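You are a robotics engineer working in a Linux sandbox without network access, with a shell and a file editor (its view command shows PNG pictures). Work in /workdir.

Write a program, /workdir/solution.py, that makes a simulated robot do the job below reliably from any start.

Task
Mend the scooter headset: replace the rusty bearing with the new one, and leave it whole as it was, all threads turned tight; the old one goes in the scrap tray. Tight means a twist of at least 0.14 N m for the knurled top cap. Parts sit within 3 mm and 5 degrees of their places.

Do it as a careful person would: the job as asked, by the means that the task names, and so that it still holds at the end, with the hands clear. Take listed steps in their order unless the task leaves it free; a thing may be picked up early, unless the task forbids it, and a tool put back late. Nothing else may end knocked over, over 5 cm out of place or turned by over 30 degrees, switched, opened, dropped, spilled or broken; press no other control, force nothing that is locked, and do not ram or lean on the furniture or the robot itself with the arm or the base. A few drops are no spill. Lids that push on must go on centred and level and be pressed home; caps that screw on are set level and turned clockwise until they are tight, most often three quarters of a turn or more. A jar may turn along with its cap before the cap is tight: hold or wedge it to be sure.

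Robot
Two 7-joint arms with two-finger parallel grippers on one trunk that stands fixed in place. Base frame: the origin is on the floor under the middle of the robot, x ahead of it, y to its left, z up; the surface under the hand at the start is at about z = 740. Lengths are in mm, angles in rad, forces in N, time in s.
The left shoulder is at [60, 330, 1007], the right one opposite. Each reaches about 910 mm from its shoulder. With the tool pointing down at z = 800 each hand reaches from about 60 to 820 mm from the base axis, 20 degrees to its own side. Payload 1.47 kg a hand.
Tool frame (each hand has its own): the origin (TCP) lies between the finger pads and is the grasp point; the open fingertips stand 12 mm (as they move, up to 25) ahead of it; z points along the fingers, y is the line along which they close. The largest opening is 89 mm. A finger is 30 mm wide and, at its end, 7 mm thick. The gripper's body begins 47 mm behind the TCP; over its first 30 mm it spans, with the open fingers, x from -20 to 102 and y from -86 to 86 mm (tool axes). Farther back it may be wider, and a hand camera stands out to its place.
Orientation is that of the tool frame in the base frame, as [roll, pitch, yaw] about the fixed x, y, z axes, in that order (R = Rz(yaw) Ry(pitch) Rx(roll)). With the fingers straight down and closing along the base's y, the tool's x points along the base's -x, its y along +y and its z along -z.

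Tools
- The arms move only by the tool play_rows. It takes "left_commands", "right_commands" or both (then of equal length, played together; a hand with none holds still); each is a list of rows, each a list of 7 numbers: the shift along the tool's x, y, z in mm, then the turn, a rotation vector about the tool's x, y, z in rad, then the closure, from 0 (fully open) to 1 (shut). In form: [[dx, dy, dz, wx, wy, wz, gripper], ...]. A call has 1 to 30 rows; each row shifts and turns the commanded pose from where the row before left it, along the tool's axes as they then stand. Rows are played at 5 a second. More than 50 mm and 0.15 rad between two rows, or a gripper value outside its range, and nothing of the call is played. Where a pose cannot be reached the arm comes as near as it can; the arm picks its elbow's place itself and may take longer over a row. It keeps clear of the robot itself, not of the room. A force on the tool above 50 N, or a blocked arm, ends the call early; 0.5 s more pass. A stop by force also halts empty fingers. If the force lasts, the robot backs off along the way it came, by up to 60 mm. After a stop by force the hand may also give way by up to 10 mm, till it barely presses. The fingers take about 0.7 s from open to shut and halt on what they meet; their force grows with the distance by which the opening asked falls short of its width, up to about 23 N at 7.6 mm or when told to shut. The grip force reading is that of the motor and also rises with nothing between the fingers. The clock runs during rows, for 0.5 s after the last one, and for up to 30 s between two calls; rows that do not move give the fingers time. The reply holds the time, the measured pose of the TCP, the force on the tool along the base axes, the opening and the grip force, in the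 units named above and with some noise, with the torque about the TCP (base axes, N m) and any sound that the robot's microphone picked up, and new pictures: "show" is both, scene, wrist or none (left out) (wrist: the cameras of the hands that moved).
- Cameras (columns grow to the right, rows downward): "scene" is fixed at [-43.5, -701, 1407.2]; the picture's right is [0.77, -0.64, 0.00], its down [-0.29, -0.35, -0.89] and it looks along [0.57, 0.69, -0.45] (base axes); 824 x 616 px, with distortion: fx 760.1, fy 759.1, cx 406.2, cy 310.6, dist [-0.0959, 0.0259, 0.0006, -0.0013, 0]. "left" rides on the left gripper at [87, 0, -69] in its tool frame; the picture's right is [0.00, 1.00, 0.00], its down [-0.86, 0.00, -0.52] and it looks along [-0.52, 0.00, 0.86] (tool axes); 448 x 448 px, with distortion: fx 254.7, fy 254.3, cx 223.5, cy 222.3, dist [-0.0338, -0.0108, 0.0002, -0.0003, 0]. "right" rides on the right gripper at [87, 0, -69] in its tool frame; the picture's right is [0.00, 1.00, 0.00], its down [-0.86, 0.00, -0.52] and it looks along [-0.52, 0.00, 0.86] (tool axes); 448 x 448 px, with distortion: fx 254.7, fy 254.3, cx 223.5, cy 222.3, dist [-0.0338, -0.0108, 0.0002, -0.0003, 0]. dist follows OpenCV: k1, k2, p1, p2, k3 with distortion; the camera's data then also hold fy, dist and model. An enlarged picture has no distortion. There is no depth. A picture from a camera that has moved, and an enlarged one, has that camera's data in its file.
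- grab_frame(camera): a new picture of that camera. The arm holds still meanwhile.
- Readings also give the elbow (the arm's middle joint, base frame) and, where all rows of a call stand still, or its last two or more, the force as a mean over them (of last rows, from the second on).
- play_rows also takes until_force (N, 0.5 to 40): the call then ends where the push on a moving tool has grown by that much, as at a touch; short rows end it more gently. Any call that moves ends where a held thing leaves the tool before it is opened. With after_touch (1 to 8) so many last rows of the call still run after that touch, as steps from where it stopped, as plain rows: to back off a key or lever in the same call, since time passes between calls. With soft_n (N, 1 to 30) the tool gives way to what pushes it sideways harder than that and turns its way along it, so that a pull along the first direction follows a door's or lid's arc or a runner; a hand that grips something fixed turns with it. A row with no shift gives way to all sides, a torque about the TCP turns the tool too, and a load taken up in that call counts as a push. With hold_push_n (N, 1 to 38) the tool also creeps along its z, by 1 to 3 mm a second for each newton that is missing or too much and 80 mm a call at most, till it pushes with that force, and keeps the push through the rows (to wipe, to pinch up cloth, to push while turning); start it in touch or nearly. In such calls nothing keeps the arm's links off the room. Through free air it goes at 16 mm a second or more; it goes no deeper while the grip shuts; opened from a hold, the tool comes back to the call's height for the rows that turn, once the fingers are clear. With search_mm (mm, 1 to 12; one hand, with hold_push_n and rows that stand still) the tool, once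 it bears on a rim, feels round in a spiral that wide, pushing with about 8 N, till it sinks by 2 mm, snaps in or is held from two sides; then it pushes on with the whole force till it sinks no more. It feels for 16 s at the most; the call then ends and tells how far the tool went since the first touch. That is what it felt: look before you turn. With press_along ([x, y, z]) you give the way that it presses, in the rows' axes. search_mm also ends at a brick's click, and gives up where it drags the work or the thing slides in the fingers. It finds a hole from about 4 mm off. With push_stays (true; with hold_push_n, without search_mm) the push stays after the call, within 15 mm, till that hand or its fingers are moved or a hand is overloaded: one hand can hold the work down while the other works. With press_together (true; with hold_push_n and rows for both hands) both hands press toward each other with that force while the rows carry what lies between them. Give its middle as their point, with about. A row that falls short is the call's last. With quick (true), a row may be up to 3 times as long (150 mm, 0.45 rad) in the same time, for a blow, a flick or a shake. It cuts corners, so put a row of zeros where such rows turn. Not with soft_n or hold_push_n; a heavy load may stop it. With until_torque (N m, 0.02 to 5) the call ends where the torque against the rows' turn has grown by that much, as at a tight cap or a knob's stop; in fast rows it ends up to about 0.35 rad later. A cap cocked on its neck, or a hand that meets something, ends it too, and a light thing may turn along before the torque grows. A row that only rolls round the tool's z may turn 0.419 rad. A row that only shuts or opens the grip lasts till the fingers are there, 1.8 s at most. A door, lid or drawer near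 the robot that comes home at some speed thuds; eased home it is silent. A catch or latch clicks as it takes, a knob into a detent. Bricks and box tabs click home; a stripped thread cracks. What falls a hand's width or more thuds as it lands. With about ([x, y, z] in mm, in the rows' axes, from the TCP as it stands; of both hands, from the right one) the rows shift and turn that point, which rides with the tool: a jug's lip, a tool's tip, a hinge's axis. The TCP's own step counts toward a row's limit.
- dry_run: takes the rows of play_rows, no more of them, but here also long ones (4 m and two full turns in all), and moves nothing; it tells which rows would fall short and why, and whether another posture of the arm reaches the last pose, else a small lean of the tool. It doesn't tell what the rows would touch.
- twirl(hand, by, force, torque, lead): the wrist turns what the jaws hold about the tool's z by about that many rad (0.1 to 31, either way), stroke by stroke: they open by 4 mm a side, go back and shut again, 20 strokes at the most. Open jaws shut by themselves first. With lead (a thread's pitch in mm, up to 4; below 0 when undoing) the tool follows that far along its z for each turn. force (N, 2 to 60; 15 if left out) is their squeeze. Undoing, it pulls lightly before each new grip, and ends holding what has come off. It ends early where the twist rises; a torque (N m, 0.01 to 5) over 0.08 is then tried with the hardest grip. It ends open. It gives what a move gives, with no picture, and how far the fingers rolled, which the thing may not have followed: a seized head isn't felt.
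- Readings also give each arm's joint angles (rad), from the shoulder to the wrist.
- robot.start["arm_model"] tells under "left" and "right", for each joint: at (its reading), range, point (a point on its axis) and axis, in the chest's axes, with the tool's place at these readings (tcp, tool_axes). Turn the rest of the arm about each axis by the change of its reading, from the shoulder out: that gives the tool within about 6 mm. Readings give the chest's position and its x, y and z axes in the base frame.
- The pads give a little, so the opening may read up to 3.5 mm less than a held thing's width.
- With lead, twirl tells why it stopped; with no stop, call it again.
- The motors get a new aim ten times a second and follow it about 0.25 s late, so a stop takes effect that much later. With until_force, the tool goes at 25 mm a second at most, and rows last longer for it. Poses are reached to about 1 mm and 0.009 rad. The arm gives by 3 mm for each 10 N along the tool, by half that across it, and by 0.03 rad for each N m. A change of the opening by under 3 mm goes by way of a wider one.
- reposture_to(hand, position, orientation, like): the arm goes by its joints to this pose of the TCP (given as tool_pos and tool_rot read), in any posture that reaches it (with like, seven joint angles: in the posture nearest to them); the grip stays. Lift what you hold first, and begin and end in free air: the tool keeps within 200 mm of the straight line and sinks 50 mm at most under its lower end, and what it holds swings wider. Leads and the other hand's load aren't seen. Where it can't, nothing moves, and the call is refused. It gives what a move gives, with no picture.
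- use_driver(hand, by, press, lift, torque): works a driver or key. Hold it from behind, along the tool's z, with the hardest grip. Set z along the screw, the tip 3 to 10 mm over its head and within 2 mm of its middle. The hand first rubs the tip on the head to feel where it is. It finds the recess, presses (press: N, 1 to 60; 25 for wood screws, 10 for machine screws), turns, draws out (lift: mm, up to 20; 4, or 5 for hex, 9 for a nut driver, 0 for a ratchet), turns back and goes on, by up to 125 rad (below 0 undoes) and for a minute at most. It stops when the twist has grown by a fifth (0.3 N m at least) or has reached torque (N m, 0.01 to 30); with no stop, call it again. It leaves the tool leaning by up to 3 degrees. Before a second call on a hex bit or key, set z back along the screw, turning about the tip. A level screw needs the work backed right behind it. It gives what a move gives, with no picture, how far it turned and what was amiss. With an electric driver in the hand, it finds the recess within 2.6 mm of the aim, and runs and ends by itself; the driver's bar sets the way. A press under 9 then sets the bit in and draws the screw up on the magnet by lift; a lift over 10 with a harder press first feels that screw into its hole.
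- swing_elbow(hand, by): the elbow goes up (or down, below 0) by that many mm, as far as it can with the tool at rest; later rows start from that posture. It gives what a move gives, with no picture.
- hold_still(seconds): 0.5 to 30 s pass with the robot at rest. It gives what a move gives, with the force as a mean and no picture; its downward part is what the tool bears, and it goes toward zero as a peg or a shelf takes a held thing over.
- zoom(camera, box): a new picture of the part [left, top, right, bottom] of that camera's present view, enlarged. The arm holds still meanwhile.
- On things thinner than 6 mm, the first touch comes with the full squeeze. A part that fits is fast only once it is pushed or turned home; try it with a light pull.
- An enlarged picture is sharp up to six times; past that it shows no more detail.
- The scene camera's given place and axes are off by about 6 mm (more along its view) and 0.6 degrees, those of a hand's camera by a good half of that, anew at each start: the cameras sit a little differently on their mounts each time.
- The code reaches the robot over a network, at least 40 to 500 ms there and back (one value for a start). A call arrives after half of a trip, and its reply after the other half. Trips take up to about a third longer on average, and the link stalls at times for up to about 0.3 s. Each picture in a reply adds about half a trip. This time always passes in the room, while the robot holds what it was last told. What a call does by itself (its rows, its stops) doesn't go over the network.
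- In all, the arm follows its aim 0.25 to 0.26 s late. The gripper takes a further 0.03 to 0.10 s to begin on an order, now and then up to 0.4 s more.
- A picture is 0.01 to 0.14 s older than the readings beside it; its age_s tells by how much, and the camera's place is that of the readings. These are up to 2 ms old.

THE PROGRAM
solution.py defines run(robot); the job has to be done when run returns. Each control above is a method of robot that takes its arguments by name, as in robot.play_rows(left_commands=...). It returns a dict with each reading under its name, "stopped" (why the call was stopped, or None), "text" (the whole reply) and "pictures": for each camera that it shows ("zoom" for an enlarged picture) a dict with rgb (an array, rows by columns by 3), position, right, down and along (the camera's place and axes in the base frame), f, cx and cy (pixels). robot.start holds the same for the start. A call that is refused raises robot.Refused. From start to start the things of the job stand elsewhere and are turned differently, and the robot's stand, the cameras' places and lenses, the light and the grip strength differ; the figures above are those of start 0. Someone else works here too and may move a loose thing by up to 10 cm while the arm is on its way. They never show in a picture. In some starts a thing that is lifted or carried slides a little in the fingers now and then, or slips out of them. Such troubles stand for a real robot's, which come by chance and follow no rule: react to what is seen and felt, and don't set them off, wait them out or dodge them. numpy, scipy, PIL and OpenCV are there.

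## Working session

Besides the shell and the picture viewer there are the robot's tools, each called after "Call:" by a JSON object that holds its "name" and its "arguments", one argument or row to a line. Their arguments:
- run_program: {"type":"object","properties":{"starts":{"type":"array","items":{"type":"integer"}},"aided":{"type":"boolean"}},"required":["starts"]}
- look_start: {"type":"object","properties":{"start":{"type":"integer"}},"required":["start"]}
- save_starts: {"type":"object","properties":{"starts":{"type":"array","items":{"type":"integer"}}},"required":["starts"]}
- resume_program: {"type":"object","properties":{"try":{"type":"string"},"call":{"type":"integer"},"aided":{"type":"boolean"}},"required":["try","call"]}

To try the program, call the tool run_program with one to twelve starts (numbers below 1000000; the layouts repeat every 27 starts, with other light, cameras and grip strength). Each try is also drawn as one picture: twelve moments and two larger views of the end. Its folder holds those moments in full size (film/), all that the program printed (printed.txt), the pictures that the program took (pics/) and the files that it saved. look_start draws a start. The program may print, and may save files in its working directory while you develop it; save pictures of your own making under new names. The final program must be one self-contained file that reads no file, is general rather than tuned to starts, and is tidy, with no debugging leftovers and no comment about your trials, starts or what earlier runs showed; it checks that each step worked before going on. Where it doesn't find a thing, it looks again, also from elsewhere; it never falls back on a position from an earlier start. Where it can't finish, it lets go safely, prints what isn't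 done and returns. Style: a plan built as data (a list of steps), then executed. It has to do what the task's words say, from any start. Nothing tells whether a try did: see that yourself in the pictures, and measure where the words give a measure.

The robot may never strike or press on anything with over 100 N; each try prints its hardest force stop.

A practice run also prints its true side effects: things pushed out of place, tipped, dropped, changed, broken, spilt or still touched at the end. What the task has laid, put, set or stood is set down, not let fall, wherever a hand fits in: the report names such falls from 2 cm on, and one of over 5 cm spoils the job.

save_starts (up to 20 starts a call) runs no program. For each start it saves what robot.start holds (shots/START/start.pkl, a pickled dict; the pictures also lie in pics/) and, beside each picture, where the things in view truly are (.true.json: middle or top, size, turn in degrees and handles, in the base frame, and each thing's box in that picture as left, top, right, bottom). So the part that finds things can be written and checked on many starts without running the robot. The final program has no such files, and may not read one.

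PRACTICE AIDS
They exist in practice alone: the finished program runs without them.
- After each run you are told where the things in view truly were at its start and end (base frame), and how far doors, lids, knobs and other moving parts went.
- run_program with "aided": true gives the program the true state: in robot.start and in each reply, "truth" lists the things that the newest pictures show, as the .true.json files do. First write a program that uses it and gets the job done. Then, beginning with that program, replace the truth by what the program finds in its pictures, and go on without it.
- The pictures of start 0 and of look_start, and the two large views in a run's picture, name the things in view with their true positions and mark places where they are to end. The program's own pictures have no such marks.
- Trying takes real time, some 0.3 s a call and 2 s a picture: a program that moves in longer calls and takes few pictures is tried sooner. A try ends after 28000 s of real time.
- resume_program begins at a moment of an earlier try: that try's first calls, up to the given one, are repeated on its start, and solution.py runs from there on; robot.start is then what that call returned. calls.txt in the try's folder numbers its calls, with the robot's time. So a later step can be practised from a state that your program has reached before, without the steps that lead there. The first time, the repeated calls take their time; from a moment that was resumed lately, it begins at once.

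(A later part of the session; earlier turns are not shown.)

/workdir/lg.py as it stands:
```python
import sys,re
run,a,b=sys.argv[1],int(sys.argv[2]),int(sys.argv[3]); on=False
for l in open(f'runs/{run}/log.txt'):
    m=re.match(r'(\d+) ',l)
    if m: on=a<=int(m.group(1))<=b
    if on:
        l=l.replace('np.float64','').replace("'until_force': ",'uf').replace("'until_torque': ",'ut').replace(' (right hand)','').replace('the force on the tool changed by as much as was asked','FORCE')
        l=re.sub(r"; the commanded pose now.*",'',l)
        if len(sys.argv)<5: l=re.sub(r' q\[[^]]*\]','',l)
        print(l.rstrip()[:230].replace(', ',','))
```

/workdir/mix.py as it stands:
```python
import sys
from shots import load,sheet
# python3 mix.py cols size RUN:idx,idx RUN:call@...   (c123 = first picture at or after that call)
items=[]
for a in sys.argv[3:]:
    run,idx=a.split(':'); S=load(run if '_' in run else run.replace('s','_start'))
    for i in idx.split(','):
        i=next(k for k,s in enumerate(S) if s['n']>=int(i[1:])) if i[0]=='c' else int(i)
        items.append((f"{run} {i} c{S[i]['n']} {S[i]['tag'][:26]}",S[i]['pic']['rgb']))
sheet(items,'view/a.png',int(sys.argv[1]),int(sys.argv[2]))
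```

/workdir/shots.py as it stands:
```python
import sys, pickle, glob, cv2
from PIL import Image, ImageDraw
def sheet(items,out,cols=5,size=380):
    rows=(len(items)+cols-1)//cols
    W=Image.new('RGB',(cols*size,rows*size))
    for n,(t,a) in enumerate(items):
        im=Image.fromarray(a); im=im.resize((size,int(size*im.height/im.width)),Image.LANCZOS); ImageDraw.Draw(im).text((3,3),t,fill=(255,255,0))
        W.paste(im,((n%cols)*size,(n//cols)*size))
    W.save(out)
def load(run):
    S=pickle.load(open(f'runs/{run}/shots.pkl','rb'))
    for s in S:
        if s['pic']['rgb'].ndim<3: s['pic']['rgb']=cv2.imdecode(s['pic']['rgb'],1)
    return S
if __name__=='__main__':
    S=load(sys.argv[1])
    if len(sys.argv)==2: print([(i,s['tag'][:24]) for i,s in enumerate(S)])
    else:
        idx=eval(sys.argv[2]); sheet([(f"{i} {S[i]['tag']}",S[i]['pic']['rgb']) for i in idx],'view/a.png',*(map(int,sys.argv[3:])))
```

```bash
cd /workdir; python3 lg.py 024_start104 440 458 q | grep -v PIC | cut -c1-230; echo; python3 lg.py 024_start108 567 592 | grep -v "^[0-9]* PIC" | cut -c1-170;  python3 lg.py 024_start108 676 690 q | cut -c1-220; python3 lg.py 024_start108 800 807 q | cut -c1-220;python3 lg.py 024_start108 924 930 q | cut -c1-220
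```

```text
      spots rusty bearing
      make_out rusty bearing [560.0,106.3,776.1] axis[0.6,0.8,0.0] lugsFalse sure False
    locate 433-440 rusty bearing [58.3,-141.8,24.8] tilt 90 sure False; miss [3.0,3.3,3.1] {'size': [42.0,42.0,9.0],'tilt': 90,'foot_top_z': [751.0,795.0]}
442 t762.6 go<pick_up:rusty 26  p[546.3,88.4,816.2] h51.9 w88.8 F[0.16,-0.04,-0.09] T-0.01 q[0.47,0.88,0.12,2.1,-0.36,-1.03,-0.02,290,-209,1154]
      option (437,[41.5,70.0,0.0,18.0],[560.0,106.3,771.4],52,[-0.0,-0.0,-35.0],70) cpu 0.1
443 t764.2 pick_up:rusty<take:rusty 3  p[546.3,88.4,816.2] h51.9 w59.7 F[0.05,0.1,-0.29] T-0.02 q[0.47,0.88,0.12,2.1,-0.36,-1.03,-0.02,290,-209,1154]
444 t766.6 close_on:rusty<pick_up:rusty 6 {uf7} p[545.1,89.0,779.3] h51.9 w59.7 F[-0.31,-0.37,0.15] T0.0 q[0.48,1.0,0.11,2.04,-0.35,-1.08,-0.06,301,-197,1122]
445 t767.9 close_on:rusty<pick_up:rusty 3  p[545.9,88.4,779.4] h51.9 w59.7 F[0.1,0.11,-0.04] T0.0 q[0.48,1.0,0.11,2.04,-0.35,-1.08,-0.06,301,-196,1123]
446 t769.5 close_on:rusty<pick_up:rusty 3  p[545.8,88.5,779.2] h52.0 w42.1 F[0.08,0.18,-0.1] T0.0 q[0.48,1.0,0.11,2.04,-0.35,-1.08,-0.06,302,-199,1122]
447 t772.1 pick_up:rusty<take:rusty 10 {uf12} p[545.9,88.0,814.2] h52.0 w42.1 F[-0.1,-0.12,-0.32] T-0.03 q[0.47,0.88,0.12,2.1,-0.35,-1.04,-0.04,292,-207,1151]
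449 t774.9 go<lay_down:rusty 9  p[461.3,-57.5,809.9] h65.5 w42.1 F[0.16,-0.11,-0.88] T0.02 q[0.19,0.81,-0.05,2.43,-0.97,-1.3,-0.06,305,-283,1170]
      option (11,[41.5,70.0,0.0,18.0],[469.8,-36.5,764.3],66,[-0.0,-0.0,-37.0],None) cpu 0.3
450 t778.7 lay_down:rusty<pick_up:rusty 15 {uf2.5} p[461.9,-56.5,795.2] h65.3 w42.1 F[-0.8,0.1,0.6] T-0.01 q[0.19,0.87,-0.04,2.4,-0.95,-1.33,-0.11,314,-284,1154] ['the right forearm leant on something,up to 56 N','h
451 t779.7 lay_down:rusty<pick_up:rusty 2  p[461.9,-56.3,795.0] h65.4 w42.1 F[-0.02,0.05,-0.12] T-0.01 q[0.19,0.87,-0.04,2.4,-0.95,-1.33,-0.11,314,-284,1154] ['hardest press of base,trunk or arm so far: 55 N','stops
!!! the arm was stopped (stopped in row 13: the arm was blocked (forearm on something outside); the commanded pose is now the measured one)
452 t780.9 recover 3  p[461.9,-56.4,795.1] h65.3 w42.1 F[0.12,0.01,-0.2] T0.01 q[0.19,0.87,-0.04,2.4,-0.95,-1.33,-0.11,314,-284,1154] ['hardest press of base,trunk or arm so far: 55 N','stops so far: 1']
454 t783.0 go<lay_down:rusty 5  p[460.9,-57.4,809.3] h65.8 w42.1 F[-0.04,-0.16,-0.04] T0.01 q[0.18,0.82,-0.04,2.42,-0.98,-1.3,-0.06,307,-288,1172] ['hardest press of base,trunk or arm so far: 55 N','stops so far: 1'
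      option (11,[41.5,70.0,0.0,18.0],[469.8,-36.5,764.3],66,[-0.0,-0.0,-37.0],None) cpu 0.3
455 t786.3 lay_down:rusty<recover:rusty 15 {uf2.5} p[465.0,-57.4,781.5] h65.2 w42.1 F[-1.0,-0.4,-0.1] T0.0 q[0.18,0.91,-0.03,2.38,-0.94,-1.32,-0.13,321,-284,1148] ['the right forearm leant on something,up to 54 N','
456 t787.3 lay_down:rusty<recover:rusty 2  p[465.0,-57.4,781.5] h65.2 w42.1 F[-0.2,0.46,-0.32] T0.02 q[0.18,0.91,-0.03,2.38,-0.94,-1.32,-0.13,321,-284,1148] ['the right forearm leant on something,up to 6 N','hardest
!!! the arm was stopped (stopped in row 14: the arm was blocked (forearm on something outside); the commanded pose is now the measured one)
457 t788.5 recover 3  p[465.0,-57.4,781.5] h65.2 w42.1 F[-0.07,-0.23,-0.35] T-0.01 q[0.18,0.91,-0.03,2.38,-0.94,-1.32,-0.13,321,-284,1148] ['the right forearm leant on something,up to 6 N','hardest press of base,tr

567 t1118.1 go<bring:top 20  p[470.8,19.7,1116.7] h40.2 w0.0 F[-0.37,0.19,2.02] T0.0
!!! the top cap slipped in the fingers
568 t1119.7 recover 3  p[470.9,19.6,1116.7] h40.2 w0.0 F[-0.32,0.17,3.85] T0.0
569 t1121.8 leave_headset<recover:top 3  p[470.9,19.6,1113.9] h40.2 w66.2 F[-0.33,-0.1,0.72] T-0.04
570 t1123.4 leave_headset<recover:top 3  p[471.0,19.6,1115.1] h40.2 w66.2 F[0.21,-0.27,0.06] T-0.01
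572 t1127.2 go<look_at_headset:top 12  p[468.5,8.1,1129.3] h91.2 w66.2 F[0.01,0.14,0.23] T-0.01
      fit_circles [469.45,12.42,1079.26] d[0.5,-3.6,7.6] share 0.33
574 t1129.7 locate:top<_told:top 3  p[468.5,8.0,1129.4] h91.2 w88.9 F[-0.13,-0.02,0.03] T-0.01
576 t1132.2 go<inspect 5  p[469.1,17.4,1142.4] h91.5 w88.9 F[-0.01,0.07,-0.06] T-0.02
      option (16,[88.9,45.0,-15.0,0.0],[469.0,16.0,1123.7],91,[0.0,0.0,0.0],None) cpu 0.1
      spots top cap [470.0,12.0,1083.7]
      fit_circles [469.41,12.62,1087.4] d[-0.5,1.5,3.7] share 0.30
      make_out top cap [469.3,12.1,1076.7] axis[0.0,0.0,1.0] lugsFalse sure False
    locate 573-577 top cap [-0.3,3.9,325.0] tilt 0 sure False; miss [1.3,0.1,8.7] {'size': [38.0,38.0,26.0],'tilt': 35,'foot_top_z': [1045.0,1092.0]}
579 t1136.1 go<pick_up:top 8  p[470.5,15.3,1136.5] h90.1 w88.9 F[-0.15,0.29,0.2] T0.01
      option (400,[38.0,20.0,-12.0,18.0],[469.3,12.1,1074.2],90,[-0.0,-0.0,-35.0],20) cpu 0.3
580 t1137.8 pick_up:top<take:top 3  p[470.5,15.2,1136.5] h90.1 w56.2 F[0.13,0.0,0.04] T0.0
581 t1140.5 close_on:top<pick_up:top 6 {uf7} p[468.4,15.8,1101.0] h90.1 w56.2 F[-0.01,0.13,-0.17] T0.03
582 t1142.1 close_on:top<pick_up:top 3  p[468.8,15.7,1100.7] h89.6 w56.2 F[0.27,-0.3,-0.12] T-0.02
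583 t1143.6 close_on:top<pick_up:top 3  p[468.9,15.8,1100.7] h90.1 w56.2 F[0.13,0.1,-0.29] T-0.02
584 t1145.1 close_on:top<pick_up:top 3  p[469.3,14.9,1101.2] h90.1 w56.2 F[0.21,0.03,0.1] T-0.01
585 t1147.0 close_on:top<pick_up:top 3  p[470.5,15.0,1109.9] h90.1 w18.0 F[0.47,-0.12,7.29] T0.01
586 t1149.8 pick_up:top<take:top 3  p[470.7,14.6,1113.5] h90.0 w55.5 F[-0.04,0.11,0.08] T0.02
587 t1151.6 pick_up:top<take:top 4  p[468.5,15.4,1122.6] h90.0 w55.5 F[-0.25,0.13,0.29] T0.05
588 t1153.3 locate:top<_told:top 3  p[468.4,15.3,1122.5] h90.0 w88.8 F[0.09,-0.06,-0.19] T-0.02
590 t1156.4 go<inspect 8  p[469.9,13.3,1144.7] h91.2 w88.8 F[0.18,-0.2,-0.18] T-0.01
      option (16,[88.8,45.0,-15.0,0.0],[469.3,12.1,1123.7],91,[0.0,0.0,0.0],None) cpu 0.1
      spots top cap
      make_out None
676 PIC 100 inspect<locate:top
      spots top cap [657.1,-295.9,765.7]
      make_out top cap [650.4,-287.4,758.7] axis[0.9,-0.5,-0.0] lugsFalse sure False
678 t1324.8 go<inspect 7  p[608.0,-371.0,964.8] h61.5 w88.7 F[-0.06,-0.08,-0.16] T0.01 q[-0.45,0.19,0.13,1.97,0.9,1.04,-1.91,159,-369,1285]
      option (108,[88.7,45.0,-15.0,0.0],[604.8,-370.8,945.7],61,[0.0,0.0,0.0],None) cpu 0.1
679 PIC 101 inspect<locate:top
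      spots top cap [655.4,-294.4,765.7] [669.4,-258.4,765.7]
      make_out top cap [649.3,-281.9,758.7] axis[0.9,-0.3,-0.0] lugsFalse sure False
    locate 671-679 top cap [-173.1,302.2,7.0] tilt 90 sure False; miss [179.3,-299.9,-315.3] {'size': [38.0,38.0,26.0],'tilt': 88,'foot_top_z': [1048.0,1101.0]}
681 t1333.5 go<pick_up:top 30  p[639.2,-296.5,1100.7] h234.1 w88.7 F[-0.8,-0.3,0.0] T-0.01 q[-0.27,0.16,0.22,1.57,0.35,1.2,2.04,156,-349,1288]
682 t1336.5 go<pick_up:top 12  p[651.0,-296.3,948.5] h219.2 w88.7 F[0.2,-2.1,5.5] T0.02 q[-0.31,0.18,0.32,2.06,0.58,0.51,1.98,161,-348,1284] ['stops so far: 1,the hardest at 50 N','stopped in row 9: the force on the
683 t1337.8 go<pick_up:top 2  p[650.0,-296.2,948.7] h219.3 w88.7 F[-0.59,-1.5,3.17] T0.01 q[-0.31,0.18,0.31,2.06,0.57,0.52,1.98,162,-347,1288] ['stops so far: 1,the hardest at 50 N']
!!! the arm was stopped (stopped in row 9: the force on the tool passed its limit at 50 N (the readings are from after the stop); the commanded pose is now the measured one)
684 t1339.3 recover 3  p[650.0,-296.1,948.7] h219.3 w88.7 F[-0.59,-1.72,3.5] T0.0 q[-0.31,0.18,0.31,2.06,0.57,0.52,1.98,162,-347,1288] ['stops so far: 1,the hardest at 50 N']
685 t1340.9 recover 3  p[650.0,-296.1,948.7] h219.3 w88.7 F[-0.51,-1.57,3.31] T-0.05 q[-0.31,0.18,0.31,2.06,0.57,0.52,1.98,162,-347,1288] ['stops so far: 1,the hardest at 50 N']
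686 t1343.6 recover 9 {uf10} p[650.8,-295.1,977.6] h219.4 w88.7 F[-0.29,-0.63,-0.57] T-0.03 q[-0.3,0.14,0.3,2.02,0.53,0.59,2.04,151,-344,1288] ['stops so far: 1,the hardest at 50 N']
687 t1345.2 locate:top<_told:top 3  p[650.8,-295.1,977.6] h219.4 w88.7 F[-0.02,-0.08,-0.27] T-0.03 q[-0.3,0.14,0.3,2.02,0.53,0.59,2.04,151,-344,1288] ['stops so far: 1,the hardest at 50 N']
689 t1352.8 go<inspect 30  p[607.7,-359.6,1096.2] h54.3 w88.7 F[-0.5,0.6,-0.1] T-0.02 q[-0.45,0.01,0.15,1.85,0.77,1.14,-1.53,116,-345,1298] ['stops so far: 1,the hardest at 50 N']
690 t1355.2 go<inspect 7  p[604.1,-363.0,964.8] h61.6 w88.7 F[-0.17,0.09,-0.48] T0.02 q[-0.54,0.18,0.24,2.0,0.89,1.02,-1.9,154,-374,1288] ['stops so far: 1,the hardest at 50 N']
      option (108,[88.7,45.0,-15.0,0.0],[603.7,-365.3,945.7],61,[0.0,0.0,0.0],None) cpu 0.1
800 PIC 136 inspect<likely_places:top
      spots top cap [809.3,-173.9,773.7] [585.3,-186.9,773.7] [684.3,-291.9,773.7]
802 t1545.2 go<inspect 8  p[594.8,-304.1,964.8] h31.1 w88.7 F[-0.16,-0.39,0.28] T-0.01 q[0.17,-0.06,-0.16,2.34,1.18,0.39,-1.56,97,-333,1302] ['stops so far: 1,the hardest at 50 N']
      option (162,[88.7,45.0,-15.0,0.0],[592.7,-305.9,945.7],31,[0.0,0.0,0.0],None) cpu 0.1
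803 PIC 137 inspect<locate:top
      spots top cap
      make_out None
805 t1549.1 go<inspect 9  p[587.1,-185.5,888.7] h61.5 w88.7 F[-3.92,-0.69,6.58] T0.02 q[0.2,0.19,-0.09,2.21,1.28,0.66,-2.0,165,-316,1285] ['stops so far: 2,the hardest at 50 N','stopped in row 9: the force on the to
806 t1550.4 go<inspect 2  p[587.3,-185.8,889.2] h61.5 w88.7 F[-0.25,-0.23,-0.29] T-0.06 q[0.2,0.19,-0.09,2.21,1.28,0.66,-2.0,165,-316,1285] ['stops so far: 2,the hardest at 50 N']
!!! the arm was stopped (stopped in row 9: the force on the tool passed its limit at 50 N (the readings are from after the stop); the commanded pose is now the measured one)
807 t1551.9 recover 3  p[587.2,-185.8,889.1] h61.5 w88.7 F[0.1,-0.08,0.01] T-0.03 q[0.2,0.19,-0.09,2.21,1.28,0.66,-2.0,165,-316,1285] ['stops so far: 2,the hardest at 50 N']
924 t1753.2 go<inspect 9  p[620.1,-238.2,882.0] h31.4 w88.7 F[-0.22,-0.06,-0.36] T0.0 q[-0.2,0.23,0.41,2.2,1.65,0.18,-1.97,176,-332,1281] ['stops so far: 2,the hardest at 50 N']
      option (58,[88.7,45.0,-15.0,0.0],[616.5,-241.3,865.7],31,[0.0,0.0,0.0],None) cpu 0.1
925 PIC 173 inspect<locate:top
      spots top cap [641.5,-267.3,765.7]
      make_out None
927 t1757.0 go<inspect 8  p[625.2,-123.7,885.4] h4.3 w88.7 F[0.13,-1.23,1.99] T0.01 q[0.99,0.51,-0.56,1.79,2.73,-0.22,-2.25,185,-190,1240] ['the right forearm leant on something,up to 17 N','stops so far: 3,the har
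928 t1758.4 go<inspect 2  p[624.9,-122.6,885.6] h4.4 w88.7 F[-0.01,0.16,-0.24] T-0.04 q[0.99,0.51,-0.56,1.79,2.73,-0.22,-2.25,182,-193,1239] ['stops so far: 3,the hardest at 50 N']
!!! the arm was stopped (stopped in row 7: the arm was blocked; the commanded pose is now the measured one)
929 t1759.9 recover 3  p[624.9,-122.6,885.6] h4.4 w88.7 F[0.03,-0.06,0.07] T-0.01 q[0.99,0.51,-0.56,1.79,2.73,-0.22,-2.25,182,-193,1239] ['stops so far: 3,the hardest at 50 N']
930 t1761.4 recover 3  p[624.9,-122.6,885.6] h4.4 w88.7 F[-0.1,-0.07,0.06] T0.0 q[0.99,0.51,-0.56,1.79,2.73,-0.22,-2.25,182,-193,1239] ['stops so far: 3,the hardest at 50 N']
```

```bash
cd /workdir && python3 mix.py 4 400 024s108:c571,c577,c590,c661 024s110:c238,c242 024s102:c631,c635,c645,c303 024s109:c557 024s108:c33
```

```text
(no output)
```

View /workdir/view/a.png

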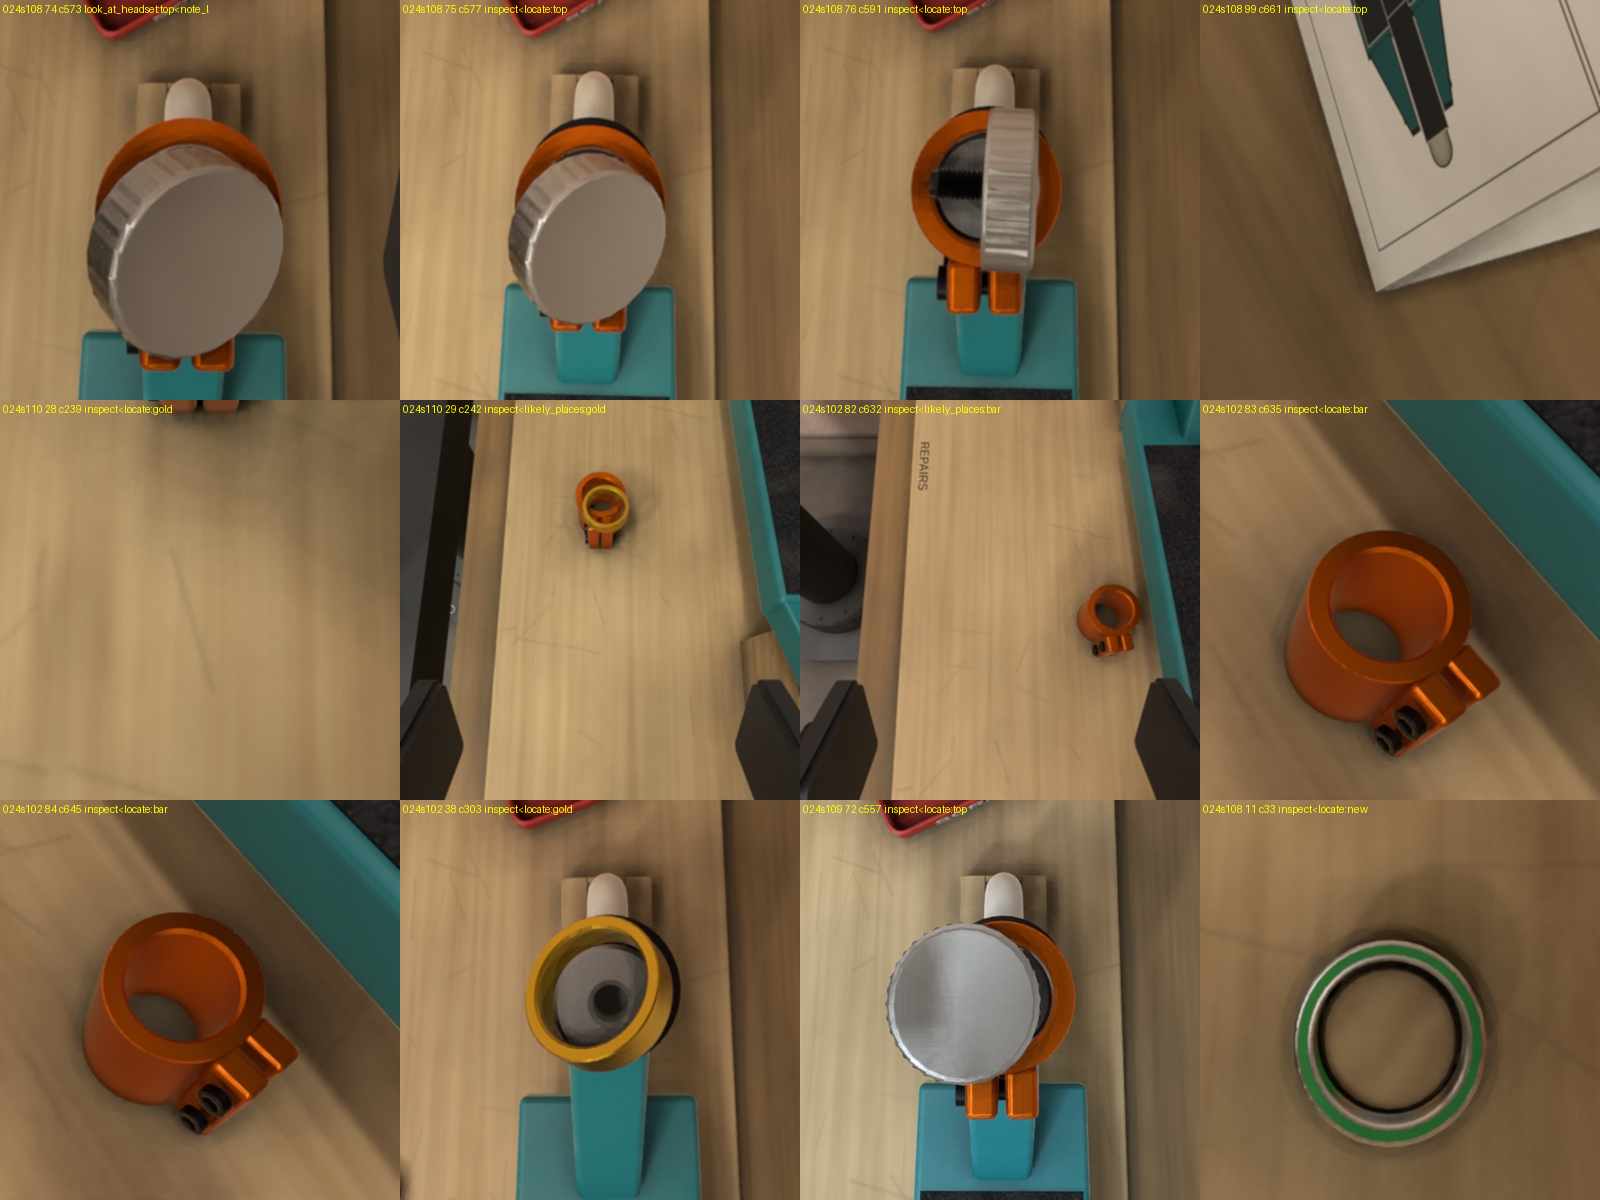

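```bash
cd /workdir; ls -la; wc -l main.py dev.py inject.py
```

```text
total 105872
drwxr-xr-x  7 agent agent      4096 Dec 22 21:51 .
drwxr-xr-x 22 root  root       4096 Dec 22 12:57 ..
-rw-r--r--  1 agent agent      4079 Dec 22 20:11 dev.py
-rw-r--r--  1 agent agent      1186 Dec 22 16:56 drops.py
-rw-r--r--  1 agent agent       347 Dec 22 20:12 ed.py
-rw-r--r--  1 agent agent     42002 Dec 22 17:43 fallback_v2.py
-rw-r--r--  1 agent agent 107587319 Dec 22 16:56 falls.pkl
-rw-r--r--  1 agent agent      1852 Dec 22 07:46 geo.py
-rw-r--r--  1 agent agent      2228 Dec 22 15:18 ik.py
-rw-r--r--  1 agent agent      2450 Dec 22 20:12 inject.py
-rw-r--r--  1 agent agent       554 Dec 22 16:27 lg.py
-rw-r--r--  1 agent agent      4972 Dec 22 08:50 lib0.py
-rw-r--r--  1 agent agent     80180 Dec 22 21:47 main.py
-rw-r--r--  1 agent agent     40759 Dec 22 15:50 main_v1.py
-rw-r--r--  1 agent agent     41873 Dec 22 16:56 main_v2.py
-rw-r--r--  1 agent agent     68772 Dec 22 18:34 main_v3_ok.py
-rw-r--r--  1 agent agent     70151 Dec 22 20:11 main_v4_pre.py
-rw-r--r--  1 agent agent     80180 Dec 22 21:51 main_v4a.py
-rw-r--r--  1 agent agent       520 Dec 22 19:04 mix.py
-rw-r--r--  1 agent agent      7156 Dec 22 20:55 mock.py
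-rw-r--r--  1 agent agent       596 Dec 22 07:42 mont.py
-rw-r--r--  1 agent agent       946 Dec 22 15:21 mounts.pkl
-rw-r--r--  1 agent agent      6435 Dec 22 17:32 p3.py
drwxr-xr-x  2 agent agent      4096 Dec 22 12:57 pics
-rw-r--r--  1 agent agent     12635 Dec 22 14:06 proto.py
drwxr-xr-x 94 agent agent      4096 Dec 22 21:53 runs
-rw-r--r--  1 agent agent      2365 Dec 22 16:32 scen_drop.py
drwxr-xr-x 32 agent agent      4096 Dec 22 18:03 shots
-rw-r--r--  1 agent agent       880 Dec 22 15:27 shots.py
-rw-r--r--  1 agent agent     86709 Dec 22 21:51 solution.py
drwxr-xr-x  3 agent agent      4096 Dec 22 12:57 start0
-rw-r--r--  1 agent agent       663 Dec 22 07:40 summ.py
-rw-r--r--  1 agent agent       991 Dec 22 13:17 t1.py
-rw-r--r--  1 agent agent      1018 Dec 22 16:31 t10.py
-rw-r--r--  1 agent agent      1394 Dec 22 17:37 t11.py
-rw-r--r--  1 agent agent      1028 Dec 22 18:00 t12.py
-rw-r--r--  1 agent agent      1493 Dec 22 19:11 t13.py
-rw-r--r--  1 agent agent      1253 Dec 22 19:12 t14.py
-rw-r--r--  1 agent agent      1911 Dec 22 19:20 t15.py
-rw-r--r--  1 agent agent       694 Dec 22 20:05 t16.py
-rw-r--r--  1 agent agent       625 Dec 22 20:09 t17.py
-rw-r--r--  1 agent agent      1738 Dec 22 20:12 t18.py
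-rw-r--r--  1 agent agent       501 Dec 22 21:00 t19.py
-rw-r--r--  1 agent agent       654 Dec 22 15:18 t2.py
-rw-r--r--  1 agent agent      1644 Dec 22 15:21 t3.py
-rw-r--r--  1 agent agent      1424 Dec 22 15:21 t4.py
-rw-r--r--  1 agent agent      1105 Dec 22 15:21 t5.py
-rw-r--r--  1 agent agent      1143 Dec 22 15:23 t6.py
-rw-r--r--  1 agent agent      1368 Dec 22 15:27 t7.py
-rw-r--r--  1 agent agent      1523 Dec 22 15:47 t8.py
-rw-r--r--  1 agent agent      1504 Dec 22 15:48 t9.py
-rw-r--r--  1 agent agent      1552 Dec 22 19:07 tour.py
-rw-r--r--  1 agent agent     21946 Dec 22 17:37 v3a.py
-rw-r--r--  1 agent agent     46451 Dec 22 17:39 v3b.py
drwxr-xr-x  2 agent agent      4096 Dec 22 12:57 view
-rw-r--r--  1 agent agent      4774 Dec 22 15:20 vis.py
 1627 main.py
   66 dev.py
   43 inject.py
 1736 total
# notes (mm)
board top 752; steerer top 1057; cap 1046-1072 (head 14, D38, pitch 1, free after ~3.5 turns), clamp 1018-1058 D40 lugs -y,
purple 1008.5-1018 D36, gold 998.7-1008.5, cover 988-999 D48, blue 983-992 D37, bearing 977-986 D42; new bearing on stand foot 762; tray floor 756, rim 777, 130x100
right arm does all, tool(heading,45) camera up, sharp pad corner at tool (-15,0,tip(w)); left wall ~Y0+530 (left forearm bulges ~130)
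opening only w+12 gives a harmless 'held thing left the tool' stop later; w+18 fine
main.py = program, dev.py = debug harness; cat both > solution.py for tests
```

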